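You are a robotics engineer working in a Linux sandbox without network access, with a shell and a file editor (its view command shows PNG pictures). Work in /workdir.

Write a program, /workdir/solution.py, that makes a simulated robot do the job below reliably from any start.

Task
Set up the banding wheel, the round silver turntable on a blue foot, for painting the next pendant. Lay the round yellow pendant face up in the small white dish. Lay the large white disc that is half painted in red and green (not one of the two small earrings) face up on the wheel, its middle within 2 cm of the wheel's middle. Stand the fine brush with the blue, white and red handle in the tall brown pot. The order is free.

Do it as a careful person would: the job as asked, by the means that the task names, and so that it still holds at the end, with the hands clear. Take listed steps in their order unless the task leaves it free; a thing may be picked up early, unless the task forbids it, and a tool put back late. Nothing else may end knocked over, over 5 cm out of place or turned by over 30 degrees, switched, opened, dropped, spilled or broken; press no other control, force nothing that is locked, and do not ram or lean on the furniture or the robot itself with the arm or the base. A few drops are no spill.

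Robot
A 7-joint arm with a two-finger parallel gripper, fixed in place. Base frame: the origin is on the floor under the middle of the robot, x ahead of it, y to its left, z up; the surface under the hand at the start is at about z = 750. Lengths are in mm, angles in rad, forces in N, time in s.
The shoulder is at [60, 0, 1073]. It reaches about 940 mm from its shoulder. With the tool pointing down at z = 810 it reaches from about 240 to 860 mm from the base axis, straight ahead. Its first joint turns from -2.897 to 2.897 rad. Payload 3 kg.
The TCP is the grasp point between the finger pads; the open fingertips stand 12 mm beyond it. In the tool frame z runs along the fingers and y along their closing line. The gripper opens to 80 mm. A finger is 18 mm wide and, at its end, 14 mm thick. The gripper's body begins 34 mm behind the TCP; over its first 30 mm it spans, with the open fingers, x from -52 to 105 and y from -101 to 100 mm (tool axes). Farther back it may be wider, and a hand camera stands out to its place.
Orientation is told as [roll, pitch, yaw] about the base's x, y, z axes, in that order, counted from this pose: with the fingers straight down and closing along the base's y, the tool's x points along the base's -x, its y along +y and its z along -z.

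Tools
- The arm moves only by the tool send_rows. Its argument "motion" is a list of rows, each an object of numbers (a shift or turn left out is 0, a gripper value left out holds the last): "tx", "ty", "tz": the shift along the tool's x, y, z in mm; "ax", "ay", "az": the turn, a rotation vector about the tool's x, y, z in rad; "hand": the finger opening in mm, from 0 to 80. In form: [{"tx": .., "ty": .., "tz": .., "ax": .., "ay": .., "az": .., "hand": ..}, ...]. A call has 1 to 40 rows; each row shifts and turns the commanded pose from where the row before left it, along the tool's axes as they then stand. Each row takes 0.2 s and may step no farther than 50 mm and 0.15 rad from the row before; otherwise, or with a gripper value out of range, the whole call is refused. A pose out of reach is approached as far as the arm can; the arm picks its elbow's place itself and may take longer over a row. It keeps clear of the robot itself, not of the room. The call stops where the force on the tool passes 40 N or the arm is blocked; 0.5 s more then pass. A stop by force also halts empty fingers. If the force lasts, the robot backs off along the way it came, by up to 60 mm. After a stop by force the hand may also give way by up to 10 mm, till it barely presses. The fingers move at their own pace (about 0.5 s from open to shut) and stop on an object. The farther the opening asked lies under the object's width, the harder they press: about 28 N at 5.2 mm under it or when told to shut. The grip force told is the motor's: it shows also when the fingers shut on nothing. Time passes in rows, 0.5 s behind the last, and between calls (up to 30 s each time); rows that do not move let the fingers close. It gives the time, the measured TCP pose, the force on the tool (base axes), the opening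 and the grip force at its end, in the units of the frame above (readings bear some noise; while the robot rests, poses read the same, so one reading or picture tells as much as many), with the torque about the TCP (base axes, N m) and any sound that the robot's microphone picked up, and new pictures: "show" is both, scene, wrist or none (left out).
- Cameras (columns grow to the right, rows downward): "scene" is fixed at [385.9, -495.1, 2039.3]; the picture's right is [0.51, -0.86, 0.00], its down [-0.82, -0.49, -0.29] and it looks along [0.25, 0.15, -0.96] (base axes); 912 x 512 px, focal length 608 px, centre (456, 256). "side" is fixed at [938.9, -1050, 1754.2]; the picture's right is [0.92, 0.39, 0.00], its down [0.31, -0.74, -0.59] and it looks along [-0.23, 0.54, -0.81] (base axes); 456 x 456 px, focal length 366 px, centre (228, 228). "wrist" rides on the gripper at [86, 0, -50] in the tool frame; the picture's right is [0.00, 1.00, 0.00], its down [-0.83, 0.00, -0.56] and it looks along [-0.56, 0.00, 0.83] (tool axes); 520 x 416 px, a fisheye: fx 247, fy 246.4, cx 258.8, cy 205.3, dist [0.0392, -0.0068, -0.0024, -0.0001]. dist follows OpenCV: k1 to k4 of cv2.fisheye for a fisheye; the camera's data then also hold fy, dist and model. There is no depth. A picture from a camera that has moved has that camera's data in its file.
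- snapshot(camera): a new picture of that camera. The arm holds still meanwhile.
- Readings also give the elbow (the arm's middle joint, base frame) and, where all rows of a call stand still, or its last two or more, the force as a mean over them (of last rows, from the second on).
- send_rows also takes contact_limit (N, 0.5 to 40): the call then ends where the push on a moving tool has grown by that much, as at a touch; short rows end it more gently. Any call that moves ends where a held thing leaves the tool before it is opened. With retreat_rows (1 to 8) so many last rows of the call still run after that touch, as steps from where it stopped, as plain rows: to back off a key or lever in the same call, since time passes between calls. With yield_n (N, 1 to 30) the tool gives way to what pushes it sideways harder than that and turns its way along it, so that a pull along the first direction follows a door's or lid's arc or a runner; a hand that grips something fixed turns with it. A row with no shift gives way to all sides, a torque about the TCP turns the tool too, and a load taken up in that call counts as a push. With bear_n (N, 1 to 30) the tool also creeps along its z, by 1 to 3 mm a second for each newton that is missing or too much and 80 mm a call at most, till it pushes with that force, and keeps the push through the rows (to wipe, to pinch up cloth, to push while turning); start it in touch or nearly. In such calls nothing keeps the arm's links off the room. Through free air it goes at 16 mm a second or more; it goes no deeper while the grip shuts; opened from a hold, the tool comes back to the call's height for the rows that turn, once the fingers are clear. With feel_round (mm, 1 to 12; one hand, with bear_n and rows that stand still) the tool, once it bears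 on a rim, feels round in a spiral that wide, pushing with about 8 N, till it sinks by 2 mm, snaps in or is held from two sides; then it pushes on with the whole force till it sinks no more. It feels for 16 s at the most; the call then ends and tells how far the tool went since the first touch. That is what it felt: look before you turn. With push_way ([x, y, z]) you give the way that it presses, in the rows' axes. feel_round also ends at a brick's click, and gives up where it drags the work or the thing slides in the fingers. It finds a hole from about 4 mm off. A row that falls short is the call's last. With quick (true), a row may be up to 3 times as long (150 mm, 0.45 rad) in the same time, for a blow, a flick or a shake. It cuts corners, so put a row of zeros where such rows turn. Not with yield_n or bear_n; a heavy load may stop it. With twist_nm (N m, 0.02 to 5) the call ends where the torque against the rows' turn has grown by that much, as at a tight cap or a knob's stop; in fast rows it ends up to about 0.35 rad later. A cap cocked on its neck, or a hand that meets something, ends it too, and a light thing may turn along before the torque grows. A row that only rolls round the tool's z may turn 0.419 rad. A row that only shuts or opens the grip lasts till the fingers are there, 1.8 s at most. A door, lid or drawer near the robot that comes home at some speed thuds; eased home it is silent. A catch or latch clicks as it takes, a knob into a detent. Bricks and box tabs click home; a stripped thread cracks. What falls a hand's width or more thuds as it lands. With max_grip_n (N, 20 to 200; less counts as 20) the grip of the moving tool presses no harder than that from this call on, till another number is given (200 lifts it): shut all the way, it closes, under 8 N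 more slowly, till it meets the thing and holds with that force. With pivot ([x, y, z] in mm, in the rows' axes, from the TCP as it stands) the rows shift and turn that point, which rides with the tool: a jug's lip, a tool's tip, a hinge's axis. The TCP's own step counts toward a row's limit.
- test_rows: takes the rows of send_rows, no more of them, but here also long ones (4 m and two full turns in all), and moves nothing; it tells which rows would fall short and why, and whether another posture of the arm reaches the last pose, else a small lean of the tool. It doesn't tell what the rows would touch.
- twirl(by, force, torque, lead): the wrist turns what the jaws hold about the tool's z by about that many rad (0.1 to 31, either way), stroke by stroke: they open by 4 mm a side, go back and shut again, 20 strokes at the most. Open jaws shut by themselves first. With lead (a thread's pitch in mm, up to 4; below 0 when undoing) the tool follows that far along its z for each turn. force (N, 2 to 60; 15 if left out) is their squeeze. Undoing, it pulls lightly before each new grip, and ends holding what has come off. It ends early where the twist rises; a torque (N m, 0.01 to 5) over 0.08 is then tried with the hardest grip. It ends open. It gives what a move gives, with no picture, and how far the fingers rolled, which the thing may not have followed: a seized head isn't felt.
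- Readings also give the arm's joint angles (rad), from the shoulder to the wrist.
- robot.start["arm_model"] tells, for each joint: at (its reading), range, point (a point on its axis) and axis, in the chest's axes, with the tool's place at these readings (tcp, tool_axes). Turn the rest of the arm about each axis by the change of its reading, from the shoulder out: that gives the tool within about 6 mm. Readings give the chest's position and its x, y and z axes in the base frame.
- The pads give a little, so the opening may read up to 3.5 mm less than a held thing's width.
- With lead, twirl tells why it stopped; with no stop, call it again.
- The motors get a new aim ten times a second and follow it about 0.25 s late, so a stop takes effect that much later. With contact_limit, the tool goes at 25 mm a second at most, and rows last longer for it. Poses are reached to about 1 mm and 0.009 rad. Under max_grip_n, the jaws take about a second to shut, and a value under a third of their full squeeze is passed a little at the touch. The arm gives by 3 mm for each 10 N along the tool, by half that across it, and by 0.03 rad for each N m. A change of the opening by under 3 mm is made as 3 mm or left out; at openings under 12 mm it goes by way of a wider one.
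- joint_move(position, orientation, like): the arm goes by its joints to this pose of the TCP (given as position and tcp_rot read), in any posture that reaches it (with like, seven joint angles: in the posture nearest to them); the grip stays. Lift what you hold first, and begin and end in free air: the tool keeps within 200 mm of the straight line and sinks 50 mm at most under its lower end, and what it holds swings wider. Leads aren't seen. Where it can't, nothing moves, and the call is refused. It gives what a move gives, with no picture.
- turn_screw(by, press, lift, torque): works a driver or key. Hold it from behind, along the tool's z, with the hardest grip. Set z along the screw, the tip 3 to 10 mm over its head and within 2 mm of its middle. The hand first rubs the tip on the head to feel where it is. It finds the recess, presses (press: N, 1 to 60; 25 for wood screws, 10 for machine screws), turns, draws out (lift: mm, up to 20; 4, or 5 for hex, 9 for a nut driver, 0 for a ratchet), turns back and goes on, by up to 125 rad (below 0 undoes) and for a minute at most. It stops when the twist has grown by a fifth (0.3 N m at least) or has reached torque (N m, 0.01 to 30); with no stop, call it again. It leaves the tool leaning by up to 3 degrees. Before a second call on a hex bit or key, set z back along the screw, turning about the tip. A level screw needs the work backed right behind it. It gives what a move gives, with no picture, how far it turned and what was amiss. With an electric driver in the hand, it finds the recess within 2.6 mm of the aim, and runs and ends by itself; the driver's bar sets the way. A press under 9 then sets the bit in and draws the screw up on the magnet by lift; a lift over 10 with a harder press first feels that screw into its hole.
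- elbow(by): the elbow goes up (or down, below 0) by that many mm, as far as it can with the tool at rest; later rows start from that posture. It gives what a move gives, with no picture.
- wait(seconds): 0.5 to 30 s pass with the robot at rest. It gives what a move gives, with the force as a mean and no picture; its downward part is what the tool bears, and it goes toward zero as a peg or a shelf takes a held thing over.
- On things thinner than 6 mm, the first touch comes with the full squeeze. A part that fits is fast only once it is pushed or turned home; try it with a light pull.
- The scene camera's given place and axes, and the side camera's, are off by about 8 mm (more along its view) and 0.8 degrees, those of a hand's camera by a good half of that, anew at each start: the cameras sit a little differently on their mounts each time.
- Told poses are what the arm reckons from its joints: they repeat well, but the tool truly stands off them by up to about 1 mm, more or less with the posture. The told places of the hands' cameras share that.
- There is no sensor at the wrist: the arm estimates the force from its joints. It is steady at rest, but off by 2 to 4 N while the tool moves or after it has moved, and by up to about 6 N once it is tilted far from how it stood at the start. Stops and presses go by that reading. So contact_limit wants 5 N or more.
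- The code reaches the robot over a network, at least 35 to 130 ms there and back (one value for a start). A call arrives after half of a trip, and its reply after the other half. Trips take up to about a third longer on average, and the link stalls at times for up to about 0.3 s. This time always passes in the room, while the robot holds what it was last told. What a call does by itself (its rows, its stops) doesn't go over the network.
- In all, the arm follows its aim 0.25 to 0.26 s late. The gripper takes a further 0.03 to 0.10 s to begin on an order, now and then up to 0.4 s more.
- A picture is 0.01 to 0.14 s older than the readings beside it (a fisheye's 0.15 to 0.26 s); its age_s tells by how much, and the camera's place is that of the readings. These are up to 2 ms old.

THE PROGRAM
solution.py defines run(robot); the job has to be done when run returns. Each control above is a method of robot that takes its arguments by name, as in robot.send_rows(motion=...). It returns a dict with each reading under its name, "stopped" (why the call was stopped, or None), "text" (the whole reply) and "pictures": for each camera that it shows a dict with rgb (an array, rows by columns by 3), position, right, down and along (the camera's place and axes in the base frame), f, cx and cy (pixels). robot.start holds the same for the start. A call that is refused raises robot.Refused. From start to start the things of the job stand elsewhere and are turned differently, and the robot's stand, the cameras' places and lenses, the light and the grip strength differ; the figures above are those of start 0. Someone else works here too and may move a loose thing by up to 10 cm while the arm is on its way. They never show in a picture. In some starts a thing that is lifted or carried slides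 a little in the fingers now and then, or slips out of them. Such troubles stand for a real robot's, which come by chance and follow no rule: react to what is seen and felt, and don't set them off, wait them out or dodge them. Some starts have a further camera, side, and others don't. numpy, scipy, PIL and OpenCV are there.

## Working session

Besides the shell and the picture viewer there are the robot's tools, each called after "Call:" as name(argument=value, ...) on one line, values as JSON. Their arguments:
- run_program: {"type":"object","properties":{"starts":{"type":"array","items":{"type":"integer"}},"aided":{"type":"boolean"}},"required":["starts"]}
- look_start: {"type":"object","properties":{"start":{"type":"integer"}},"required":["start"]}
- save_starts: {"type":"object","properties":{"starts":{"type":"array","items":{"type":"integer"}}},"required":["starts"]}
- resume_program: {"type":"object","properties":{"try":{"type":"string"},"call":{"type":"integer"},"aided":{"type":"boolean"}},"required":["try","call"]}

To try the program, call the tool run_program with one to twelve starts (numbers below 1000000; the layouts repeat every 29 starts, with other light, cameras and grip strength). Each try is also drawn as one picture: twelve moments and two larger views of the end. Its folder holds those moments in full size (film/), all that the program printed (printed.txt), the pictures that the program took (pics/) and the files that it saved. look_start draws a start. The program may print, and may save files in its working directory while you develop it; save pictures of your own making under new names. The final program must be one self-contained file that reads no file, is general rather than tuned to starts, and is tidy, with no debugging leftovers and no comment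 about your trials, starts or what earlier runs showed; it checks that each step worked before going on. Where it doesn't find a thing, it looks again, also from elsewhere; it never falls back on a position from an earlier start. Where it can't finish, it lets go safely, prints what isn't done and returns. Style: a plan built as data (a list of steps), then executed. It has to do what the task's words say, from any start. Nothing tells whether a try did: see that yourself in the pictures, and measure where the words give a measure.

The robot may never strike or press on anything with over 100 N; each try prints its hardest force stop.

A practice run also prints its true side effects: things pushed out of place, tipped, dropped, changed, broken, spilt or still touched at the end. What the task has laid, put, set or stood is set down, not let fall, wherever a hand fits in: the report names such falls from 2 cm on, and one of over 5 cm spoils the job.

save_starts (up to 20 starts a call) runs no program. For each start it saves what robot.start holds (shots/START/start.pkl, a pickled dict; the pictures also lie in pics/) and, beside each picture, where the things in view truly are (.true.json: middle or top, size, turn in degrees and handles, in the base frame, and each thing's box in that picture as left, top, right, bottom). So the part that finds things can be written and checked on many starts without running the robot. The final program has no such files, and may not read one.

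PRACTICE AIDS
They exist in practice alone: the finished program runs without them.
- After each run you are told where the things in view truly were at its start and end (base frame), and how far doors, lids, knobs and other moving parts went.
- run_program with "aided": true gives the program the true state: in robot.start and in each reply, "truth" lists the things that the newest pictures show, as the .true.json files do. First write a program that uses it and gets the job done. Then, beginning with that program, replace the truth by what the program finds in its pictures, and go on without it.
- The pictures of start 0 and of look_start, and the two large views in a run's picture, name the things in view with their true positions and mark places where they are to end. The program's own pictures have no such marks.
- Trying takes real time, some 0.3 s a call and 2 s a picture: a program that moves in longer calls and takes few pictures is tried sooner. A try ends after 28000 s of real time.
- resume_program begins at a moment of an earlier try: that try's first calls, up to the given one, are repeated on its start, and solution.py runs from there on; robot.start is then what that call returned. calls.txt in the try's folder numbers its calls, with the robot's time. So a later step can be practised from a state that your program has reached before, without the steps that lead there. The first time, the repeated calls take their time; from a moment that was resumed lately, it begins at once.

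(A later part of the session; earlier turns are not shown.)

```bash
cd /workdir; cat src/f_arm.py src/g_bench.py
```

```text
# ------------------------------------------------------------------------------------------------ the arm

def box_surface(xs, ys, zs):
    """Points about 9 mm apart on the faces of a box."""
    ticks = [np.linspace(low, high, int((high - low) / 9) + 2) for low, high in (xs, ys, zs)]
    points = np.stack(np.meshgrid(*ticks), -1).reshape(-1, 3)
    return points[((points == points.min(0)) | (points == points.max(0))).any(1)]


HAND_BODY = np.vstack([box_surface((-32, 32), (-102, 102), (-106, -34)),
                       box_surface((-52, -32), (-22, 22), (-80, -34)),
                       box_surface((32, 105), (-18, 18), (-70, -34))])


def fingers(opening):
    one = np.vstack([box_surface((-9, 9), (opening / 2, opening / 2 + 14), (-6, 12)),
                     box_surface((-9, 9), (opening / 2, opening / 2 + 28), (-34, -14))])
    return np.vstack([one, one * [1, -1, 1]])


def wrist_at(pose):
    """The middle of the wrist: 207 mm behind the TCP and 88 mm off the tool's axis, toward the shoulder."""
    toward = pose.to_tool(SHOULDER)[:2]
    return pose.to_base([*(88 * toward / np.linalg.norm(toward)), -207])


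def stretch(pose):
    return float(np.linalg.norm(wrist_at(pose) - SHOULDER))


def wrist_underside(pose):
    wrist = wrist_at(pose)
    return wrist - 54 * UP + level_grid(np.zeros(3), 75, 25).reshape(-1, 3) - 20 * heading(bearing(wrist))


def rows_along(path):
    """The rows that lead from each pose to the next."""
    steps = ([*here.to_tool(there.point), *Rotation.from_matrix(here.axes.T @ there.axes).as_rotvec()]
             for here, there in zip(path, path[1:]))
    return [dict(zip(("tx", "ty", "tz", "ax", "ay", "az"), map(float, step))) for step in steps]


class Slip(Trouble):
    def __init__(self, thing):
        super().__init__(f"the {thing.name} left the fingers")
        self.thing = thing


class Arm:
    """Moves the tool through poses, and knows what the fingers hold."""

    def __init__(self, robot):
        self.robot = robot
        self.reading = robot.start
        self.load = None

    @property
    def pose(self):
        turn = Rotation.from_euler("xyz", self.reading["tcp_rot"]).as_matrix()
        pose = Pose.from_axes(self.reading["position"], turn @ np.diag([-1.0, 1.0, -1.0]))
        return Pose(pose.point, wrap(pose.yaw, bearing(pose.point) - 2.35), pose.tilt, pose.roll)

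    @property
    def opening(self):
        return self.reading["width"]

    @property
    def is_twisted(self):
        """Whether the elbow has drifted far round to one side, which costs reach."""
        return abs(self.reading["joint angles"][2]) > 1.1

    def untwist(self):
        """Takes the posture that the arm began in; the tool has to be near where it began."""
        start = self.robot.start
        self.reading = self.robot.joint_move(position=list(start["position"]), orientation=list(start["tcp_rot"]),
                                             like=list(start["joint angles"]))

    def path(self, goals, paces, turn_pace=0.1, ramp=()):
        """Poses that lead through the goals, each at its pace in mm a row; ramp eases every start and stop."""
        path = [self.pose]
        for goal, pace in zip(goals, np.broadcast_to(paces, len(goals))):
            here = path[-1]
            span = max(np.linalg.norm(goal.point - here.point) / pace,
                       np.linalg.norm(goal.angles - here.angles) / turn_pace)
            steps = np.array([*ramp, *[1.0] * (int(max(0, span - 2 * sum(ramp))) + 1), *ramp[::-1]])
            path += [here.toward(goal, share) for share in np.cumsum(steps) / steps.sum()]
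        return path

    def free_path(self, *goals):
        return self.path(goals, *((25, 0.1) if self.load else (40, 0.13)), ramp=(0.25, 0.6))

    def can_follow(self, *goals):
        return "every row is in reach" in self.robot.test_rows(motion=rows_along(self.path(goals, 120, 0.35)))

    def send(self, rows, **options):
        """Runs the rows; tells whether they ran to their end."""
        self.reading = self.robot.send_rows(motion=rows, **options)
        if self.load and not self.grips(self.load):
            lost = self.load
            self.set_fingers(min(self.opening + 10, 80))
            raise Slip(lost)
        return not self.reading["stopped"]

    def grips(self, thing):
        narrowest, widest = thing.grip_widths
        return narrowest < self.opening < widest

    def move(self, *goals):
        """Goes through the goals in free air."""
        self.follow(self.free_path(*goals))

    def follow(self, path):
        rows = rows_along(path)
        for first in range(0, len(rows), 40):
            if not self.send(rows[first:first + 40]):
                raise Trouble(f"the arm stopped: {self.reading['stopped']}")

    def lower(self, pose, beyond=0.0):
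        """Feels its way down to the pose, and so much beyond; returns how far above the pose it came to rest.

        The force reading jumps when a move begins, so an early touch counts once it is felt twice at one height.
        """
        gap = np.inf
        for _ in range(6):
            near = [pose.shifted(6 * UP)] if beyond and self.pose.point[2] > pose.point[2] + 8 else []
            paces = [*[5.0] * len(near), 1.5 if beyond else 5.0]
            rows = rows_along(self.path([*near, pose.shifted(-beyond * UP)], paces))
            arrived = self.send(rows[:40], contact_limit=6) and len(rows) <= 40
            before, gap = gap, self.pose.point[2] - pose.point[2]
            if arrived or gap < 1.5 or before - gap < 1.5:
                break
        if arrived and gap + beyond > 1.5:
            self.send(rows_along(self.path([self.pose.shifted((gap + beyond) * UP)], 5.0)))    # takes the pressure off
        return gap

    def set_fingers(self, opening):
        self.load = None
        if abs(opening - self.opening) > 2:
            self.send([{"hand": float(opening)}])

    def grip(self, thing):
        self.send([{"hand": thing.grip_widths[1] + 4}, {"hand": 0.0}, {}], max_grip_n=200)
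        if not self.grips(thing):
            width = self.opening
            self.set_fingers(thing.opening)
            raise Trouble(f"the fingers closed to {width:.0f} mm, which is not the {thing.name}")
        self.load = thing

    def picture(self):
        self.send([{}], show="wrist")
        return self.reading["pictures"]["wrist"]


# ----------------------------------------------------------------------------------- looking and getting about

WHEEL_TOP = TABLE + WHEEL.height
HOLDERS = (WHEEL, DISH, POT)
CARRYING_LEVEL = TABLE + 45    # over the paint jars, and low enough for a pendant to take no harm if it slips
# The two bends of each way that a load may take, as (share of the straight way, shift to its left).
BENDS = np.array([[(first, one), (second, other)] for first, second in ((0.05, 0.5), (0.2, 0.8), (0.5, 0.95))
                  for one, other in product(range(-240, 241, 30), repeat=2) if one * other >= 0])


class Whereabouts(dict):
    """The latest sighting of each thing."""

    def __missing__(self, thing):
        raise Missing(f"the {thing.name} has not been found")


class Bench:
    """What is known of the things on the table, and the ways to look for them and to move above them."""

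    def __init__(self, robot):
        self.robot, self.arm = robot, Arm(robot)
        self.home = self.arm.pose
        self.overviews = {name: View(picture) for name, picture in robot.start["pictures"].items() if name != "wrist"}
        self.mount_error = np.zeros(6)
        self.view = None
        self.chart = Chart()
        self.known = Whereabouts()
        self.skyline = TABLE + POT.height
        self.hang = 0.0          # how far the held brush can swing down
        self.held_edge = None    # the held pendant's edge, in the tool's frame
        self.failed_grasps = []
        self.fallen = set()

    def clear_height(self, pose):
        """The height at which the hand, turned like this, passes over everything, even if the brush swings down."""
        depth = -(np.vstack([HAND_BODY, fingers(80)]) @ pose.axes[2]).min()
        return self.skyline + 20 + max(depth, self.hang if self.arm.load is BRUSH else 0.0)

    def carrying_height(self, pose):
        """The least height at which the hand and its pendant clear what stands under them at this pose."""
        points = pose.to_base(np.vstack([HAND_BODY, fingers(self.arm.opening), self.held_edge]))
        floor = np.full(len(points), CARRYING_LEVEL)
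        for holder in filter(self.known.__contains__, HOLDERS):
            centre = self.known[holder].centre
            top = self.skyline if holder is POT else centre[2]
            near = np.linalg.norm((points - centre)[:, :2], axis=1) < holder.radius + 22 + (top - centre[2]) / 2
            floor[near] = np.maximum(floor[near], top + 10)
        return pose.point[2] + (floor - points[:, 2]).max()

    def route(self, begin, end):
        """The way to carry a load that keeps best to bare table: its cost, and the shares and shifts of its bends."""
        left = heading(angle_of(end - begin) + np.pi / 2)
        shifts = BENDS[..., 1:] * left
        corners = np.insert(begin + BENDS[..., :1] * (end - begin) + shifts, [0, 2], [begin, end], axis=1)
        track = np.linspace(corners[:, :-1], corners[:, 1:], 10)
        reach = np.linalg.norm((track - SHOULDER)[..., :2], axis=-1)
        risk = 6 * self.chart.at(track) + np.maximum(360 - reach, 0) + np.maximum(reach - 700, 0) / 10
        for holder in HOLDERS:
            if holder in self.known and apart(begin, self.known[holder].centre) > holder.radius:
                gap = np.linalg.norm((track - self.known[holder].centre)[..., :2], axis=-1) - holder.radius
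                risk += np.maximum(55 - gap, 0) / 8
        costs = (np.linalg.norm(np.diff(corners, axis=1), axis=-1) / 100 * (1 + risk.mean(0))).sum(1)
        best = np.argmin(costs + 0.3 * shifts.any(-1).sum(1))
        return costs[best], zip(BENDS[best, :, 0], shifts[best])

    def detour(self, begin, end):
        if not self.arm.load or apart(begin.point, end.point) < 150:
            return []
        _, bends = self.route(begin.point, end.point)
        return [begin.toward(end, share).shifted(shift) for share, shift in bends]

    def way_across(self, begin, end):
        """The goals that lead from begin to end; far out, the hand comes in to turn."""
        if max(map(stretch, begin.poses_to(end))) > max(695, stretch(begin), stretch(end)) + 1:
            inner = begin.drawn_in(570), end.drawn_in(570)
            return [inner[0], *self.detour(*inner), inner[1], end]
        return [*self.detour(begin, end), end]

    def way_to(self, goal):
        """Up, and across to the goal or to where it is safe above it."""
        here = self.arm.pose
        height = max(map(self.clear_height, here.poses_to(goal)))
        begin, end = (pose.raised_to(max(height, pose.point[2])) for pose in (here, goal))
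        return ([begin] if here.point[2] < height - 3 else []) + self.way_across(begin, end)

    def carry(self, goal):
        """Takes the held pendant to the goal or to just above it, as low as the things on the way allow."""
        here = self.arm.pose
        path = self.arm.free_path(*self.way_across(here, goal))
        needs = np.array([self.carrying_height(pose) for pose in path])
        needs[[0, -1]] = np.maximum(needs[[0, -1]], [here.point[2], goal.point[2]])
        counts = np.arange(len(path))
        heights = (needs - 8 * np.abs(counts - counts[:, None])).max(1)
        lifted, *path = (pose.raised_to(height) for pose, height in zip(path, heights))
        self.arm.follow(self.arm.free_path(lifted) + path)

    def travel(self, goal):
        if isinstance(self.arm.load, Round):
            self.carry(goal)
        elif not (way := self.way_to(goal))[-1].is_near(self.arm.pose):
            self.arm.move(*way)

    def straighten(self):
        if self.arm.is_twisted and not self.arm.load:
            self.travel(self.home)
            self.arm.untwist()

    def look(self):
        """Takes a picture from the wrist, and keeps track of the wheel, the dish and the pot if they are near."""
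        self.view = View(self.arm.picture(), self.arm.pose, self.arm.opening, self.mount_error, self.arm.load)
        if not self.arm.load:
            self.chart.add(self.view)
        for holder in HOLDERS:
            if holder in self.known and apart(self.view.origin, self.known[holder].centre) < 250:
                self.spot(self.view, holder, self.known[holder].centre)
        return self.view

    def look_at(self, place, turn=0.0):
        """Looks down on a place from a little nearer the robot, with the hand turned by so much."""
        way = bearing(place)
        height = max(895, place[2] + 100, self.clear_height(Pose(place, way)))
        reach = apart(place, SHOULDER) - 0.4 * (height - place[2] - 90)
        self.travel(Pose(at_height(SHOULDER + heading(way) * np.clip(reach, 330, 750), height), way + turn))
        return self.look()

    def ground(self, point):
        on_wheel = WHEEL in self.known and apart(point, self.known[WHEEL].centre) < WHEEL.radius
        return WHEEL_TOP if on_wheel else TABLE

    def find_lying(self, view, thing, around, half):
        return [sighting for level in (TABLE, WHEEL_TOP)
                for sighting in thing.find(view, at_height(around, level + thing.height), half)
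                if self.ground(sighting.centre) == level]

    def find_fallen(self, view, thing, around, half):
        """Sightings of a pendant that has come to lie face down, or to lean on something."""
        backs, leaning = self.find_lying(view, thing.back, around, half), find_leaning(view, thing, around, half)
        return [*(replace(each, face_up=False) for each in backs if each.quality > 0.8),
                *(each for each in leaning if np.linalg.norm(each.tip) > 0.1)]

    def spot(self, view, thing, around, half=130):
        """Finds the thing near a place in a wrist view and notes where it is; None if it is not there."""
        if thing in HOLDERS:
            found = thing.find(view, at_height(around, TABLE + thing.height), half)
        else:
            found = self.find_lying(view, thing, around, half)
        if thing in self.fallen and not any(sighting.quality > 0.9 for sighting in found):
            found += self.find_fallen(view, thing, around, half)
        if found:
            self.known[thing] = best_of(found)
        return best_of(found)

    def hints(self, thing):
        """Places where the fixed cameras seem to show the thing."""
        for looks in [thing, thing.back] if thing in self.fallen else [thing]:
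            for view in self.overviews.values():
                found = looks.find(view, at_height(SHOULDER + [450, 0, 0], TABLE + thing.height), 750)
                yield from [each.centre for each in found if 300 < apart(each.centre, SHOULDER) < 900][:2]

    def places_to_look(self, thing):
        """Where it was last; where the fixed cameras show it, with the arm here and there; then everywhere."""
        if thing in self.known:
            yield self.known[thing].centre
        else:
            yield from self.hints(thing)
        for arm_aside in (False, True):
            if arm_aside:
                self.travel(self.home)
            self.overviews = {name: View(self.robot.snapshot(camera=name)["pictures"][name]) for name in self.overviews}
            yield from self.hints(thing)
        for reach, angles in ((640, np.linspace(-1.0, 1.2, 7)), (420, np.linspace(1.2, -1.0, 5))):
            yield from (at_height(SHOULDER + reach * heading(angle), TABLE + 100) for angle in angles)

    def views_of(self, thing):
        """Locates the thing, and gives that view of it and then, as they are asked for, two from other sides."""
        centre = self.locate(thing).centre
        yield self.view
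        yield from (self.look_at(centre, turn) for turn in (-1.3, 1.4))

    def locate(self, thing):
        """Searches for the thing till the wrist camera has seen it from close above."""
        if not self.arm.load:
            self.arm.set_fingers(80)
        for place in self.places_to_look(thing):
            self.straighten()
            sighting = self.spot(self.look_at(place), thing, place, 240)
            if sighting and apart(sighting.centre, place) > 70:
                sighting = self.spot(self.look_at(sighting.centre), thing, sighting.centre)
            if sighting:
                return sighting
        raise Missing(f"the {thing.name} is nowhere to be seen")

    def survey(self, thing):
        """Looks at a lying thing from three sides; returns where it is and what stands around it."""
        views, sightings = [], []
        for view in self.views_of(thing):
            views.append(view)
            sightings += filter(None, [self.spot(view, thing, self.known[thing].centre)])
            if sightings and sightings[0].centre[2] > WHEEL_TOP:
                return sightings[0], None
        best = best_of(sightings)
        if best and np.any(best.tip):
            best = fit_leaning(views, thing, best.centre)
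            sightings = [best]
        if not best or np.ptp([each.centre for each in sightings], axis=0).max() > 9:
            raise Trouble(f"the {thing.name} has moved")
        mean = self.known[thing] = replace(best, centre=np.mean([each.centre for each in sightings], 0))
        return mean, Clutter(views, thing.footprint(mean, 5))

    def room_for(self, points, but=None):
        """The least distance from these points to the wheel, the dish and the pot."""
        room = np.inf
        for holder in HOLDERS:
            if holder in self.known and holder is not but:
                centre = self.known[holder].centre
                aside = np.linalg.norm(points[:, :2] - centre[:2], axis=1) - holder.radius
                room = min(room, np.hypot(np.maximum(aside, 0), np.maximum(points[:, 2] - centre[2], 0)).min())
        return room

    def rate(self, pose, opening, clutter=None, touching=None):
        """The cost of a pose for being far out or close to other things; infinite if it cannot be taken."""
        if stretch(pose) > 719:
            return np.inf
        body, tips = pose.to_base(HAND_BODY), pose.to_base(fingers(opening + 4))
        room = min(self.room_for(np.vstack([body, wrist_underside(pose)])), self.room_for(tips, but=touching),
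                   body[:, 2].min() - TABLE)
        if room < 5:
            return np.inf
        cost = (np.maximum([(stretch(pose) - 675) / 12, (stretch(pose) - 706) / 2, (30 - room) / 6], 0) ** 2).sum()
        cost += 8 * sum(apart(pose.point, failed.point) < 10 and abs(np.sin(pose.yaw - failed.yaw)) < 0.4
                        for failed in self.failed_grasps)
        for points, weight in ((tips, 1.5), (body - 4 * UP, 0.3)):
            low = points[points[:, 2] < TABLE + 42]
            if clutter and len(low):
                cost += weight * clutter.at(np.maximum(low, [-np.inf, -np.inf, TABLE + 2])).sum()
        return cost

    def choose(self, options, what):
        """The cheapest of the (cost, pose, ...) options that the arm can get to."""
        for option in sorted((option for option in options if option[0] < np.inf), key=lambda o: o[0])[:25]:
            if self.arm.can_follow(*self.way_to(option[1]), option[1]):
                return option[1:]
        raise Trouble(f"the hand cannot get at {what}")
```

```bash
cd /workdir; cat src/h_job.py; cat exp12.py; cat dev.py
```

```text
# ------------------------------------------------------------------------------------------------ the job

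IN_DISH, ON_WHEEL = 14.0, 12.0    # how far from its holder's middle a pendant may lie


def yaws_at(point):
    """The yaws that the wrist allows above this point, each with a small cost for being near its limits."""
    return [(0.3 * (turn - 0.6) ** 2, bearing(point) + turn) for turn in np.arange(-1.8, 3.4, 0.15)]


def pinch(point, ground, yaw, tilt):
    """The pose at which the fingertips touch the ground on both sides of a point."""
    nip = Pose(np.zeros(3), yaw, tilt).to_base(NIP - [6 * np.sign(tilt), 0, 0])
    return Pose(at_height(point - nip, ground + 0.5 + 12 * np.cos(tilt) + 9 * abs(np.sin(tilt))), yaw, tilt)


def holding(point, yaw, tilt):
    """The pose at which the fingertips hold a thin thing at this point."""
    return Pose(point - Pose(np.zeros(3), yaw, tilt).to_base(NIP), yaw, tilt)


def brush_pinch(centre, along, place, tilt, reverse=False):
    """The pinch at a place on the lying brush, with the camera toward the bristles unless reversed."""
    point = centre + place * along
    yaw = wrap(angle_of(along if reverse else -along), bearing(point) - 2.35)
    return pinch(point, centre[2] - BRUSH.height, yaw, tilt)


# Grips on the brush as (cost, place, tilt, reverse). Only those near the ferrule let the handle reach the pot's
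# floor; the others serve to shift the brush to where the hand has room for such a grip.
STANDING_GRIPS = [(abs(place - 52) / 6 + 10 * abs(tilt + 0.2), place, tilt, False)
                  for place in (46, 52, 57) for tilt in (-0.1, -0.2, -0.28)]
SHIFTING_GRIPS = [(14 + abs(place) / 25 + 6 * abs(tilt), place, tilt, reverse) for reverse in (False, True)
                  for place in range(-65, 60, 8) for tilt in (-0.2, 0.0, 0.2, 0.35, 0.5)]


class Job(Bench):
    """The steps of the job and their checks."""

    def __init__(self, robot):
        super().__init__(robot)
        self.measured = False
        self.taken_from = None
        self.level_tilt = 0.0    # the hand's tilt at which the held pendant lies level
        self.brush_fell = False

    def measure_wheel(self):
        """Finds the wheel, and from three views of its edge how the wrist camera truly sits."""
        centre = self.locate(WHEEL).centre
        views = [self.view, self.look_at(centre + 45 * UP, -1.3), self.look_at(centre - 15 * UP, 1.4)]
        sightings = [self.spot(view, WHEEL, centre) for view in views]
        if None in sightings:
            raise Trouble("the wheel's edge does not show")
        mount_error, centre, misfit = fit_mount(views, [sighting.edge for sighting in sightings], centre)
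        self.measured = misfit < 1.0
        if self.measured:
            self.mount_error, self.known[WHEEL] = mount_error, Sighting(centre, 1.0)

    def pick_up(self, thing, sighting, grasp):
        """Goes down on the thing, sees that it is still there, and grips it."""
        self.travel(grasp)
        self.arm.set_fingers(thing.opening)
        seen_here_before = any(apart(failed.point, grasp.point) < 30 for failed in self.failed_grasps)
        self.failed_grasps.append(grasp)
        if self.arm.lower(grasp.shifted(35 * UP)) > 4:
            raise Trouble(f"the hand met something above the {thing.name}")
        now = self.spot(self.look(), thing, sighting.centre)
        if not (apart(now.centre, sighting.centre) < 9 if now else seen_here_before):
            raise Trouble(f"the {thing.name} does not show where it was")
        if self.arm.lower(grasp, beyond=4) > 2:
            raise Trouble(f"the hand met something beside the {thing.name}")
        self.arm.grip(thing)
        self.taken_from, self.failed_grasps = grasp, []

    def put_down(self, pose):
        self.travel(pose)
        self.set_down(pose)

    def set_down(self, pose):
        """Lowers the load onto the bare surface at this pose and lets go."""
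        self.arm.lower(pose, beyond=4)
        self.let_go(self.arm.load.opening)

    def let_go(self, opening):
        self.arm.set_fingers(opening)
        self.travel(self.arm.pose)

    def take_flat(self, thing, sighting, clutter):
        """Picks up a pendant by its edge.

        On the wheel the fingers close along a spoke, so that it does not turn; on a leaning pendant they close
        about along its level diameter.
        """
        under = WHEEL if sighting.centre[2] > WHEEL_TOP else None
        spoke = sighting.centre - self.known[WHEEL].centre if under else np.zeros(3)
        options = []
        for cost, yaw in yaws_at(sighting.centre):
            slope = abs(heading(yaw) @ sighting.tip)
            ground = max(self.ground(sighting.centre), sighting.centre[2] - thing.height - thing.radius * slope - 3)
            cost += abs(heading(yaw) @ spoke) / 4 + (slope / 0.09) ** 2
            for tilt in (0.0, -0.15, -0.27, 0.15, 0.3, 0.4, 0.48, 0.54, 0.6, 0.68):
                grasp = pinch(sighting.centre, ground, yaw, tilt)
                level_tilt = tilt - heading(yaw + np.pi / 2) @ sighting.tip
                awkward = max(0.0, -0.27 - level_tilt, 0.0 if sighting.face_up else tilt)
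                options.append((cost + 6 * (abs(tilt) + abs(level_tilt)) + 40 * awkward
                                + self.rate(grasp, thing.opening, clutter, under), grasp, level_tilt))
        try:
            grasp, self.level_tilt = self.choose(options, f"the {thing.name}")
        except Trouble:
            self.draw_clear(thing, sighting, clutter)
            raise
        edge = sighting.centre + thing.radius * Rotation.from_rotvec(sighting.tip).apply(AROUND)
        self.held_edge = grasp.to_tool(edge - thing.height * UP)
        self.pick_up(thing, sighting, grasp)

    def draggings(self, thing, sighting, clutter):
        """Options for the pose at which to press on a pendant, and the shift that gives it more room."""
        for shift in 50 * AROUND[::4]:
            rest = Sighting(at_height(sighting.centre + shift, TABLE + thing.height), 0.0)
            rooms = [self.room_for(point[None]) for point in np.linspace(sighting.centre, rest.centre, 6)]
            if min(rooms[1:]) < min(rooms[0] + 5, thing.radius + 5):
                continue
            badness = (clutter.at(thing.footprint(rest, 5)).sum() if clutter else 0.0) - min(rooms[-1], 110) / 4
            touch = sighting.centre + Rotation.from_rotvec(sighting.tip).apply(0.3 * shift)
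            for (cost, yaw), tilt in product(yaws_at(touch)[::2], (0.0, 0.3)):
                pose = pinch(touch, touch[2], yaw, tilt)
                yield cost + badness + 6 * tilt + self.rate(pose, 0) + self.rate(pose.shifted(shift), 0), pose, shift

    def draw_clear(self, thing, sighting, clutter):
        """Presses the shut fingers on a pendant that is too hemmed in for a grip, and draws it into the open."""
        pose, shift = self.choose(self.draggings(thing, sighting, clutter), f"the {thing.name}")
        self.travel(pose)
        self.arm.set_fingers(0)
        self.arm.lower(pose, beyond=12)
        self.arm.send(rows_along(self.arm.path([self.arm.pose.shifted(shift)], 2.5)), bear_n=6)
        self.known[thing] = Sighting(sighting.centre + shift, 0.0)

    def layings(self, holder, opening, leans):
        """Options for the pose that sets the held pendant on the holder's middle."""
        centre = self.known[holder].centre
        for (cost, yaw), lean in product(yaws_at(centre), leans):
            pose = pinch(centre, centre[2], yaw, self.level_tilt + lean)
            yield cost + abs(yaw - self.arm.pose.yaw) + 20 * abs(lean) + self.rate(pose, opening, None, holder), pose

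    def lay_flat(self, thing, holder, spread, leans):
        """Sets the held pendant down on the middle of the holder, leaning it by one of leans if need be."""
        opening = 2 * thing.radius + spread
        for _ in range(5):
            centre = self.known[holder].centre
            pose, = self.choose(self.layings(holder, opening, leans), f"the {holder.name}")
            self.travel(pose)
            if (rim_is_there(self.look(), holder, centre) and -8 < self.arm.lower(pose, beyond=9) < 10
                    and rim_is_there(self.look(), holder, centre)):
                self.let_go(opening)
                self.known[thing] = Sighting(centre, 0.0)
                return
            self.locate(holder)
        raise Trouble(f"the {thing.name} could not be set down on the {holder.name}")

    def turn_over(self, thing):
        """Draws the held pendant, front edge dipped, over the wheel's rim, which swivels it between the pads."""
        centre, rim = self.known[WHEEL].centre, WHEEL.radius
        marks = ((rim + thing.radius + 8, 12, 0.7), (rim + 0.75 * thing.radius, 12, 0.7), (rim, 19, 0.7),
                 (rim - 30, 19, 0.7), (0, 14, 0.0))
        options = []
        for cost, yaw in yaws_at(centre):
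            way = [holding(centre - short * heading(yaw) + above * UP, yaw, tilt) for short, above, tilt in marks]
            options.append((cost + sum(self.rate(pose, thing.opening, None, WHEEL) for pose in way), *way))
        first, *sweep = self.choose(options, "the wheel's rim")
        self.travel(first)
        strokes = (self.arm.send(rows_along(self.arm.path([pose], 4.0, 0.06)), contact_limit=15, max_grip_n=20)
                   for pose in sweep)
        if self.arm.lower(first) > 3 or not all(strokes):
            raise Trouble(f"the {thing.name} caught on the wheel")
        self.set_down(pinch(centre, WHEEL_TOP, first.yaw, 0.0))
        self.known[thing] = Sighting(centre, 0.0)

    def survey_face_up(self, thing):
        """Surveys a pendant; one that fell on its face or stands on edge is first turned over onto the wheel."""
        for _ in range(3):
            sighting, clutter = self.survey(thing)
            if sighting.face_up and np.linalg.norm(sighting.tip) < 0.65:
                return sighting, clutter
            self.take_flat(thing, sighting, clutter)
            self.turn_over(thing)
        raise Trouble(f"the {thing.name} still lies face down")

    def lay_pendant(self):
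        pendant, clutter = self.survey_face_up(PENDANT)
        if apart(pendant.centre, self.known[DISH].centre) > IN_DISH:
            self.take_flat(PENDANT, pendant, clutter)
            self.lay_flat(PENDANT, DISH, spread=6, leans=(0.0, -0.15, 0.15, -0.3, 0.3))

    def lay_disc(self):
        if PENDANT in self.known and self.ground(self.known[PENDANT].centre) == WHEEL_TOP:
            raise Trouble("the wheel is not free")
        disc, clutter = self.survey_face_up(DISC)
        if apart(disc.centre, self.known[WHEEL].centre) > ON_WHEEL:
            self.take_flat(DISC, disc, clutter)
            self.lay_flat(DISC, WHEEL, spread=12, leans=(0.0,))

    def lies_on(self, thing, holder, within):
        """Whether the thing shows its painted face in the middle of the holder."""
        for view in self.views_of(holder):
            centre = self.known[holder].centre
            sighting = self.spot(view, thing, centre)
            if sighting:
                return sighting.face_up and apart(sighting.centre, centre) < within
        return False

    def take_brush(self):
        """Picks up the brush near its ferrule, if need be after shifting it; returns the place held."""
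        for _ in range(3):
            brush, clutter = self.survey(BRUSH)
            options = []
            for cost, *grip in STANDING_GRIPS + SHIFTING_GRIPS:
                grasp = brush_pinch(brush.centre, brush.along, *grip)
                options.append((cost + self.rate(grasp, BRUSH.opening, clutter, WHEEL), grasp, (cost, *grip)))
            grasp, grip = self.choose(options, "the brush")
            self.hang = 0.0
            if grip in STANDING_GRIPS:
                self.pick_up(BRUSH, brush, grasp)
                return grip[1]
            rest, self.known[BRUSH] = self.choose(self.brush_rests(brush, clutter, grip[1:]), "a free place")
            self.pick_up(BRUSH, brush, grasp)
            self.put_down(rest)
        raise Trouble("the brush lies where the hand cannot take it by its front end")

    def brush_rests(self, brush, clutter, grip):
        """Options for laying the brush, held by this grip, on bare table nearby with room for a standing grip."""
        rests = [Sighting(centre, 0.0, along=heading(bearing(centre) + np.pi + turn))
                 for centre in level_grid(at_height(brush.centre, TABLE + BRUSH.height), 160, 20).reshape(-1, 3)
                 for turn in np.linspace(-1.5, 1.5, 7)]
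        taken = clutter.at(np.array([BRUSH.footprint(rest, 14) for rest in rests])).sum(1)
        costs = 2 * taken + [apart(rest.centre, brush.centre) / 40 for rest in rests]
        for index in np.argsort(costs)[:400]:
            rest = rests[index]
            if self.room_for(BRUSH.footprint(rest, 14)) > 15:
                pose, regrasp = (brush_pinch(rest.centre, rest.along, *each) for each in (grip, (52, -0.2)))
                yield (costs[index] + sum(self.rate(each, BRUSH.opening + 6, clutter) for each in (pose, regrasp)),
                       pose, rest)

    def insertions(self, pot, held):
        """Options for the pose at which the handle's end stands on the pot's floor and the brush leans a little."""
        for _, yaw in yaws_at(pot):
            for lean in (0.15, 0.25, 0.35, 0.0, -0.15, -0.3):
                pose = Pose(np.zeros(3), yaw, np.pi / 2 - lean - held.droop)
                foot = at_height(pot, TABLE + FLOOR) + heading(yaw) * POT.height * np.tan(lean) / 2
                pose = pose.shifted(foot - pose.to_base(held.end))
                turn = yaw - bearing(pot)
                cost = 12 * abs(lean - 0.15) + 4 * pose.tilt * min(abs(turn + 1.6), abs(turn - 2.3) + 0.3)
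                if -0.05 < pose.tilt < 1.3:
                    yield cost + self.rate(pose, 30), pose

    def stand_brush(self):
        """Turns the brush upright short of the pot, looks at both, and stands it on the pot's floor."""
        fell, self.brush_fell = self.brush_fell, False
        if fell and self.brush_stands():
            return
        held = HeldBrush(self.take_brush(), -self.taken_from.tilt)
        self.hang, aimed = BRUSH.half_length + held.place + NIP[2], False
        for _ in range(8):
            centre, end = self.known[POT].centre, held.end
            pose, = self.choose(self.insertions(centre, held), "the pot")
            above = pose.shifted(centre + 30 * UP - pose.to_base(end))
            if not aimed:
                self.travel(above.shifted(120 * heading(pose.yaw)).drawn_in(max(570, apart(centre, SHOULDER) - 130)))
                held.watch(self.look())
                aimed = self.spot(self.view, POT, centre) or self.locate(POT)
                continue
            self.travel(above)
            held.watch(self.look())
            if np.linalg.norm(held.end - end) > 15:
                continue
            aimed = (pot_is_there(self.view, centre) and self.arm.lower(pose, beyond=9) < 25
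                     and pot_is_there(self.look(), centre))
            if aimed:
                self.arm.set_fingers(30)
                self.skyline = TABLE + FLOOR + 2 * BRUSH.half_length
                self.arm.move(self.arm.pose.shifted(-80 * pose.axes[:, 2]))
                return
        raise Trouble("the brush could not be stood in the pot")

    def brush_stands(self):
        return any(brush_stands_in(view, self.known[POT].centre) for view in self.views_of(POT))

    def note_fall(self, thing):
        self.known[thing] = Sighting(at_height(self.arm.pose.point, TABLE), 0.0)
        if thing is BRUSH:
            self.brush_fell = True
        else:
            self.fallen.add(thing)

    def back_off(self, goal=None):
        """Lays any load back where it came from, and lifts the hand clear or takes it to the goal."""
        try:
            if self.arm.load:
                self.put_down(self.taken_from)
            self.travel(goal or self.arm.pose)
        except (Trouble, self.robot.Refused) as trouble:
            print(f"While backing off: {trouble}")
            if isinstance(trouble, Slip):
                self.note_fall(trouble.thing)

    def carry_out(self, step):
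        """Does the step till its check holds or patience runs out; tells whether it holds."""
        patience = 12
        while patience > 0:
            patience -= 1
            try:
                step.do(self)
                if step.holds(self):
                    return True
                print(f"Again ({step.what}): the check failed")
            except (Trouble, self.robot.Refused) as trouble:
                print(f"Again ({step.what}): {trouble}")
                if isinstance(trouble, Missing):
                    patience -= 4
                if isinstance(trouble, Slip):
                    self.note_fall(trouble.thing)
                self.back_off()
        return False

    def still_holds(self, step):
        try:
            return step.holds(self)
        except (Trouble, self.robot.Refused):
            self.back_off()
            return False


@dataclass(frozen=True)
class Step:
    what: str
    do: Callable
    holds: Callable


PLAN = [
    Step("measure the wheel", Job.measure_wheel, lambda job: job.measured),
    Step("find the dish", lambda job: job.locate(DISH), lambda job: DISH in job.known),
    Step("find the pot", lambda job: job.locate(POT), lambda job: POT in job.known),
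    Step("lay the yellow pendant in the dish", Job.lay_pendant, lambda job: job.lies_on(PENDANT, DISH, IN_DISH)),
    Step("lay the half-painted disc on the wheel", Job.lay_disc, lambda job: job.lies_on(DISC, WHEEL, ON_WHEEL)),
    Step("stand the fine brush in the pot", Job.stand_brush, Job.brush_stands),
]


def run(robot):
    job = Job(robot)
    done = [job.carry_out(step) for step in PLAN]
    done = [worked and (job.still_holds(step) or job.carry_out(step)) for step, worked in zip(PLAN, done)]
    job.back_off(job.home)
    for step, worked in zip(PLAN, done):
        if not worked:
            print(f"Not done: {step.what}")

_lay=Job.lay_flat
def _lay2(self,thing,holder,spread,leans):
    seed=int(abs(self.home.point[0]*10)+abs(self.known[DISH].centre[0]))
    done=self.__dict__.setdefault('tested',set())
    if thing not in done and thing is PENDANT:
        done.add(thing); rng=np.random.default_rng(seed+int(thing.radius))
        c=self.known[DISH].centre; a=angle_of(self.known[POT].centre-c); off=rng.uniform(8,20)
        way=min((heading(a+s*rng.uniform(0.7,1.2)) for s in (-1,1)),key=lambda w:apart(c+80*w,self.arm.pose.point))
        self.carry(Pose(at_height(c+way*(44+off),800),self.arm.pose.yaw,self.arm.pose.tilt))
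        print('test release',thing.name,round(off)); self.arm.set_fingers(80); raise Slip(thing)
    _lay(self,thing,holder,spread,leans)
Job.lay_flat=_lay2
del PLAN[4:]


# ===== development logging
import pickle as _pk, time as _tm
_LOG=[]; _OUT=[]
def _log(*a): _OUT.append(' '.join(str(x) for x in a))
def _truth(arm):
    return {x['name']:x for x in (arm.reading.get('truth') or []) if isinstance(x,dict)}
_send=Arm.send
def _send2(self,rows,**o):
    try: return _send(self,rows,**o)
    finally:
        r=self.reading;p=self.pose;self.n=getattr(self,'n',0)+1
        if 'show' not in o: _log('  t',r['t'],len(rows),'guard' if 'contact_limit' in o else '',np.round(p.point,1),np.round(np.degrees([p.yaw-bearing(p.point),p.tilt])),'w',r['width'],r['gripper_force'],'F',r['ft_force'],(r['stopped'] or '')[:60].replace('the force on the tool changed by as much','touch'),r.get('sound',''),'q3',r['joint angles'][2])
Arm.send=_send2
_look=Bench.look
def _look2(self):
    v=_look(self); _LOG.append(dict(picture=dict(v.picture,rgb=cv2.imencode('.png',v.picture['rgb'])[1]),tool=(v.tool.point,v.tool.yaw,v.tool.tilt,v.tool.roll),opening=v.opening,mount=self.mount_error,load=v.load and v.load.name,truth=_truth(self.arm),t=self.arm.reading['t']))
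    _log('LOOK',len(_LOG)-1); return v
Bench.look=_look2
_spot=Bench.spot
def _spot2(self,view,thing,around,half=130):
    s=_spot(self,view,thing,around,half)
    if thing not in HOLDERS or half!=130 or (s and self.arm.load): _log(' spot',thing.name,s and (np.round(s.centre,1),round(float(s.quality),2),'' if s.face_up else 'BACK',np.round(s.tip,2) if np.any(s.tip) else ''))
    return s
Bench.spot=_spot2
_choose=Bench.choose
def _choose2(self,options,what):
    options=list(options); r=_choose(self,options,what); c=[o[0] for o in options if o[1] is r[0]][0]
    _log('CHOOSE',what,'cost',round(c,1),'rank',sum(o[0]<c for o in options),np.round(r[0].point),np.round(np.degrees([r[0].yaw-bearing(r[0].point),r[0].tilt])),'stretch',round(stretch(r[0])),r[1] if len(r)>1 and isinstance(r[1],tuple) else ''); return r
Bench.choose=_choose2
def _wrapf(n):
    f=globals()[n]
    def g(*a):
        r=f(*a); _log(' '+n,np.round(float(r),3) if not isinstance(r,tuple) else [np.round(x,3) for x in r]); return r
    globals()[n]=g
for _n in ('rim_is_there','pot_is_there','brush_stands_in','fit_mount'): _wrapf(_n)
_watch=HeldBrush.watch
def _watch2(self,view):
    _watch(self,view); _log(' droop',round(float(self.droop),2))
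HeldBrush.watch=_watch2
_print=print
def print(*a): _print(*a); _log('PRINT',*a)
_run=run
def run(robot):
    try: _run(robot)
    finally:
        open('log.txt','w').write('\n'.join(_OUT)); _pk.dump(_LOG,open('views.pkl','wb'))
```

```bash
cd /workdir; cat src/d_brush.py src/e_clutter.py; cat ed.py; ls runs | tail -8; tail -40 runs/053_start140/log.txt
```

```text
# ---------------------------------------------------------------------------------------------- the brush

@dataclass(frozen=True)
class Rod:
    """The brush. Places on it are counted from its middle toward the bristles."""
    name: str = "fine brush"
    half_length: float = 95.0
    height: float = 2.5
    opening: float = 17.0
    grip_widths: tuple = (1.8, 8.0)

    def footprint(self, sighting, margin):
        places, sides = np.meshgrid(np.linspace(-1, 1, 31) * (self.half_length + margin), [-margin, 0, margin])
        return (sighting.centre + np.outer(places, sighting.along) + np.outer(sides, np.cross(UP, sighting.along)))

    def find(self, view, around, half):
        return find_brush(view, around, half)


BRUSH = Rod()
RED_BAND, WHITE_BAND, BLUE_BAND = BANDS = (pink, -95, -47), (light, -47, 32), (blue, 32, 67)


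def band_strip(view, band, centre, along, across):
    """A band's colour at the places of it that the view shows (rows), at these offsets to its left (columns)."""
    colour, first, last = band
    places = np.arange(first + 3, last - 2, 1.0)
    middle = centre + places[:, None] * along
    seen = view.sees(middle)
    strip = cv2.blur(colour(view.sample(middle[:, None] + across[:, None] * np.cross(UP, along))), (1, 7))
    return places[seen], strip[seen]


def band_contrast(view, band, centre, along):
    """How well the band stands out as a thin line over most of its length; None if it is out of sight."""
    places, strip = band_strip(view, band, centre, along, np.arange(-7.0, 8.0))
    if len(places) < 12:
        return None
    return np.percentile(strip[:, 6:9].max(1) - np.maximum(strip[:, :3].min(1), strip[:, -3:].min(1)), 35)


def fit_brush(view, centre, along):
    """Fits the brush's line to its red and blue bands, and its place on that line to their ends."""
    across = np.arange(-12, 12.1, 0.5)
    for _ in range(3):
        marks = []
        for band in (RED_BAND, BLUE_BAND):
            places, strip = band_strip(view, band, centre, along, across)
            if len(places) < 12:
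                return None
            profile = np.convolve(np.median(strip, 0), np.hanning(9), "same")
            ridge = profile[14:-14] - np.maximum(profile[4:-24], profile[24:-4])
            marks.append((places.mean(), across[14:-14][ridge.argmax()]))
        slope, side = np.polyfit(*np.transpose(marks), 1)
        centre, along = centre + side * np.cross(UP, along), heading(angle_of(along) + slope)
        places = np.arange(-125, 100, 0.5)
        line = view.sample(centre + places[:, None] * along)
        shifts, match = np.arange(-20, 20, 0.5), 0
        for colour, first, last in (RED_BAND, BLUE_BAND):
            total = np.cumsum(colour(line))
            for end, sign in ((first, 1), (last, -1)):
                before, at, after = (np.interp(end + shifts + step, places, total) for step in (-8, 0, 8))
                match = match + sign * (after - 2 * at + before)
        centre = centre + shifts[match.argmax()] * along
    on_red, on_white, on_blue = (band_contrast(view, band, centre, along) or 0.0 for band in BANDS)
    quality = min(2 * on_red - 0.05, on_blue, 4 * on_white + 0.2)
    return Sighting(centre, quality, along=along) if quality > 0.07 else None


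def find_brush(view, around, half):
    """All sightings of the lying brush within half of around; the best first."""
    step = 1.5 if half < 250 else 2.0
    grid = level_grid(around, half + BRUSH.half_length, step)
    rgb, seen = view.sample(grid), view.sees(grid)
    wide = cv2.getStructuringElement(cv2.MORPH_ELLIPSE, (7, 7))
    thin = {colour: seen * np.minimum(cv2.morphologyEx(cv2.GaussianBlur(colour(rgb), (0, 0), 0.7),
                                                       cv2.MORPH_TOPHAT, wide), 0.15)
            for colour, _, _ in BANDS}
    seeds = np.argwhere((thin[blue] > 0.04) & (thin[blue] == cv2.dilate(thin[blue], np.ones((2, 2)))))
    seeds = seeds[np.argsort(-thin[blue][tuple(seeds.T)])[:3000]]
    if not len(seeds):
        return []
    ways = heading(np.radians(np.arange(0, 360, 1.5)))
    seed_place = np.mean(BLUE_BAND[1:])

    def strength(colour, first, last):
        cells = [(seeds[:, None] + ways[:, :2] * (place - seed_place) / step).astype(np.float32)
                 for place in np.linspace(first + 4, last - 4, 6)]
        values = [cv2.remap(thin[colour], cell[..., 1], cell[..., 0], cv2.INTER_LINEAR) for cell in cells]
        return (np.mean(values, 0) + np.min(values, 0)) / 2

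    score = np.minimum(1.5 * strength(*RED_BAND), strength(*BLUE_BAND)) * (0.03 + strength(*WHITE_BAND))
    found = []
    for _ in range(8):
        seed, way = np.unravel_index(score.argmax(), score.shape)
        found.append(fit_brush(view, grid[tuple(seeds[seed])] - seed_place * ways[way], ways[way]))
        score[np.linalg.norm(seeds - seeds[seed], axis=1) * step < 30] = 0
    return sorted(filter(None, found), key=lambda sighting: -sighting.quality)


class HeldBrush:
    """How the brush sits in the fingers: held near a place on it, with its bristles toward the camera.

    Its droop is the angle, from the tool's -x toward its z, at which the handle leaves the fingers. The brush can
    swing there, so each view adds to a belief over all droops, in which a change of droop has its price.
    """
    MARKS = ((*RED_BAND, 4), (*WHITE_BAND, 1), (*BLUE_BAND, 1), (lambda rgb: -pink(rgb), 84, 96, 1))
    SWING_PRICE = 40.0

    def __init__(self, place, droop):
        self.place = place
        self.droops = np.arange(droop, 1.5, 0.017)
        self.belief = -self.SWING_PRICE * (self.droops > droop)

    @property
    def droop(self):
        return self.droops[self.belief.argmax()]

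    @property
    def end(self):
        """Where the end of the handle is, in the tool's frame."""
        return NIP + (BRUSH.half_length + self.place) * np.array([-np.cos(self.droop), 0, np.sin(self.droop)])

    def watch(self, view):
        slides, places = np.arange(-24, 19, 3.0), np.arange(-95, 95.1, 2.5)
        to_bristles = np.stack([np.cos(self.droops), 0 * self.droops, -np.sin(self.droops)], -1)
        axis = NIP + to_bristles[:, None, None] * (places - self.place - slides[:, None])[..., None]
        pixels = view.project(view.tool.to_base(axis))
        weight = np.minimum(np.linalg.norm(np.gradient(pixels, axis=2), axis=-1), 4.0)
        weight *= ~behind_gripper(axis - view.tool.to_tool(view.origin))
        matches = []
        for aside in (-1.0, 0.0, 1.0):
            middle, left, right = (view.sample(view.tool.to_base(axis + [0, aside + y, 0])) for y in (0, -4.5, 4.5))
            match = -0.14 * (slides + 2) ** 2
            for colour, first, last, worth in self.MARKS:
                ridge = colour(middle) - np.maximum(colour(left), colour(right))
                evidence = (np.clip(ridge / 0.04, 0, 2.9) - 1) * weight
                match = match + worth * evidence[..., (places >= first) & (places < last)].sum(2)
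            matches.append(match.max(1))
        self.belief = np.maximum(self.belief, self.belief.max() - self.SWING_PRICE) + np.max(matches, 0)


def brush_stands_in(view, pot):
    """Whether the brush's white and blue bands show on some line from the pot's floor over its rim."""
    foot = at_height(pot, TABLE + FLOOR)[None, None] + 27 * AROUND[::2, None]
    along = pot + 28 * heading(np.linspace(0, 2 * np.pi, 144)) - foot
    along /= np.linalg.norm(along, axis=-1, keepdims=True)
    across = np.cross(along, pot - view.origin)
    across /= np.linalg.norm(across, axis=-1, keepdims=True) + 1e-9
    contrasts = []
    for colour, first, last in ((light, -10, WHITE_BAND[2]), BLUE_BAND):
        places = BRUSH.half_length + np.linspace(first + 6, last - 6, 6)
        line = foot[:, :, None] + along[:, :, None] * places[:, None]
        middle, left, right = (colour(view.sample(line + across[:, :, None] * side)) for side in (0, -6, 6))
        contrasts.append(np.median(middle - np.maximum(left, right), -1))
    return np.min(contrasts, 0).max() > 0.12


# ------------------------------------------------------------------------------------------------ clutter

def covered(view):
    """1 at the pixels that show something else than bare table."""
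    rgb = cv2.GaussianBlur(view.rgb, (0, 0), 1.0)
    dark_line = cv2.dilate(cv2.morphologyEx(light(rgb), cv2.MORPH_BLACKHAT, np.ones((13, 13))), np.ones((5, 5)))
    mask = ((off_grey(rgb) > 0.06) | (np.abs(blue(rgb)) > 0.3) | (light(rgb) > 0.2) | (tan(rgb) > 0.24)
            | (dark_line > 0.1))
    return cv2.morphologyEx(mask.astype(np.float32), cv2.MORPH_CLOSE, np.ones((5, 5)))


class Clutter:
    """Where something stands around a thing: at the points through which no view sees bare table."""

    def __init__(self, views, without):
        self.views = views
        self.masks = [cv2.fillConvexPoly(covered(view), cv2.convexHull(np.int32(np.rint(view.project(without)))), 0)
                      for view in views]

    def at(self, points):
        """1 where a point is taken or was not seen, 0 where it is free."""
        return np.min([np.where(view.sees(points), view.sample(points, mask), 1.0)
                       for view, mask in zip(self.views, self.masks)], 0)


class Chart:
    """How crowded each part of the table is, from 0 to 1, by the sharp edges in the wrist views so far."""
    STEP = 5.0
    GRID = level_grid(at_height(SHOULDER, TABLE + 2), 1100, STEP)

    def __init__(self):
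        self.seen, self.taken, self.crowding = np.zeros((3, *self.GRID.shape[:2]))

    def add(self, view):
        rgb = cv2.GaussianBlur(view.rgb, (0, 0), 1.0)
        edges = np.maximum(*(cv2.morphologyEx(shade, cv2.MORPH_GRADIENT, np.ones((5, 5)))
                             for shade in (light(rgb), 2 * pink(rgb))))
        near = np.linalg.norm(self.GRID - view.origin, axis=-1) < 380
        points = self.GRID[near]
        weight = view.sees(points) * (200 / np.linalg.norm(points - view.origin, axis=1)) ** 3
        self.seen[near] += weight
        self.taken[near] += weight * view.sample(points, np.float32(edges > 0.14))
        share = np.where(self.seen > 0, self.taken > 0.4 * self.seen, 0.04)
        self.crowding = np.minimum(cv2.GaussianBlur(share, (0, 0), 25 / self.STEP) / 0.12, 1.0)

    def at(self, points):
        cells = np.rint((points - self.GRID[0, 0]) / self.STEP).astype(int)
        return self.crowding[cells[..., 0], cells[..., 1]]
def sub(path,*pairs):
    s=open(path).read()
    for a,b in pairs:
        assert s.count(a)==1,(path,a,s.count(a))
        s=s.replace(a,b)
    open(path,'w').write(s)
052_start140
052_start145
053_start130
053_start137
053_start139
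053_start140
053_start141
053_start142
 spot yellow pendant (array([664.8, 457.6, 775.1]), 0.97, '', array([-0.47, -0.77,  0.  ]))
  t 216.5 24  [654.3 447.6 894.6] [80. -0.] w 79.9 0.1 F [1.1, 0.6, 0.6]   q3 0.412
LOOK 30
 spot yellow pendant (array([667. , 454.1, 775.7]), 0.97, '', array([0.91, 0.22, 0.  ]))
PRINT Again (lay the yellow pendant in the dish): the yellow pendant has moved
  t 222.6 14  [658.3 446.8 895.4] [ 0. -0.] w 79.9 0.0 F [1.2, -0.3, 2.1]   q3 0.175
LOOK 31
 spot yellow pendant (array([663.9, 454. , 777.4]), 0.98, '', array([ 0.63, -0.8 ,  0.  ]))
 spot yellow pendant (array([663.7, 453.8, 777.6]), 0.98, '', array([ 0.66, -0.8 ,  0.  ]))
  t 229.5 13  [653.9 447.9 895.4] [-74.  -0.] w 79.9 0.0 F [1.7, 0.2, 1.4]   q3 -0.052
LOOK 32
 spot yellow pendant (array([664.9, 457.6, 774.8]), 0.93, '', array([-0.49, -0.74,  0.  ]))
  t 237.3 24  [654.7 447.2 895.1] [80.  0.] w 79.9 0.0 F [-0.1, -0.1, 2.3]   q3 0.438
LOOK 33
 spot yellow pendant (array([666.8, 454.7, 775.2]), 0.92, '', array([0.88, 0.22, 0.  ]))
PRINT Again (lay the yellow pendant in the dish): the yellow pendant has moved
  t 243.3 14  [657.6 447.3 895.5] [0. 0.] w 79.9 0.1 F [1.0, -0.9, -0.7]   q3 0.201
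LOOK 34
 spot yellow pendant (array([664. , 454.5, 777.1]), 0.99, '', array([ 0.6, -0.8,  0. ]))
 spot yellow pendant (array([664. , 454.5, 777. ]), 0.99, '', array([ 0.6, -0.8,  0. ]))
  t 250.0 13  [655.8 447.6 895.4] [-75.   0.] w 79.9 0.0 F [0.5, -0.8, 1.6]   q3 -0.026
LOOK 35
 spot yellow pendant (array([664.6, 457.6, 775.3]), 0.97, '', array([-0.49, -0.77,  0.  ]))
  t 257.8 24  [656.1 447.5 895.2] [80.  0.] w 79.9 0.1 F [1.9, -0.3, 0.4]   q3 0.429
LOOK 36
 spot yellow pendant (array([666.8, 454.4, 775.3]), 0.86, '', array([0.88, 0.22, 0.  ]))
PRINT Again (lay the yellow pendant in the dish): the yellow pendant has moved
  t 263.9 14  [656.4 447.1 894.7] [0. 0.] w 79.9 0.0 F [2.0, -0.5, 0.9]   q3 0.192
LOOK 37
 spot yellow pendant (array([663.5, 453.9, 777.6]), 0.98, '', array([ 0.66, -0.8 ,  0.  ]))
 spot yellow pendant (array([663.6, 454.2, 777.1]), 0.97, '', array([ 0.6 , -0.82,  0.  ]))
  t 270.8 13  [655.  447.7 895.3] [-75.  -0.] w 79.9 0.0 F [1.1, -0.9, 0.7]   q3 -0.037
LOOK 38
 spot yellow pendant (array([664.8, 457.5, 775.2]), 0.97, '', array([-0.5 , -0.77,  0.  ]))
  t 278.4 24  [654.6 447.7 895.1] [80.  0.] w 79.9 0.0 F [1.5, -1.7, 0.1]   q3 0.421
LOOK 39
 spot yellow pendant (array([666.7, 454.1, 775.7]), 0.97, '', array([0.91, 0.22, 0.  ]))
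PRINT Again (lay the yellow pendant in the dish): the yellow pendant has moved
  t 285.6 19  [ 413.8  117.6 1059. ] [-18.   0.] w 79.9 0.1 F [0.3, -1.0, 1.0]   q3 0.276
PRINT Not done: lay the yellow pendant in the dish
```

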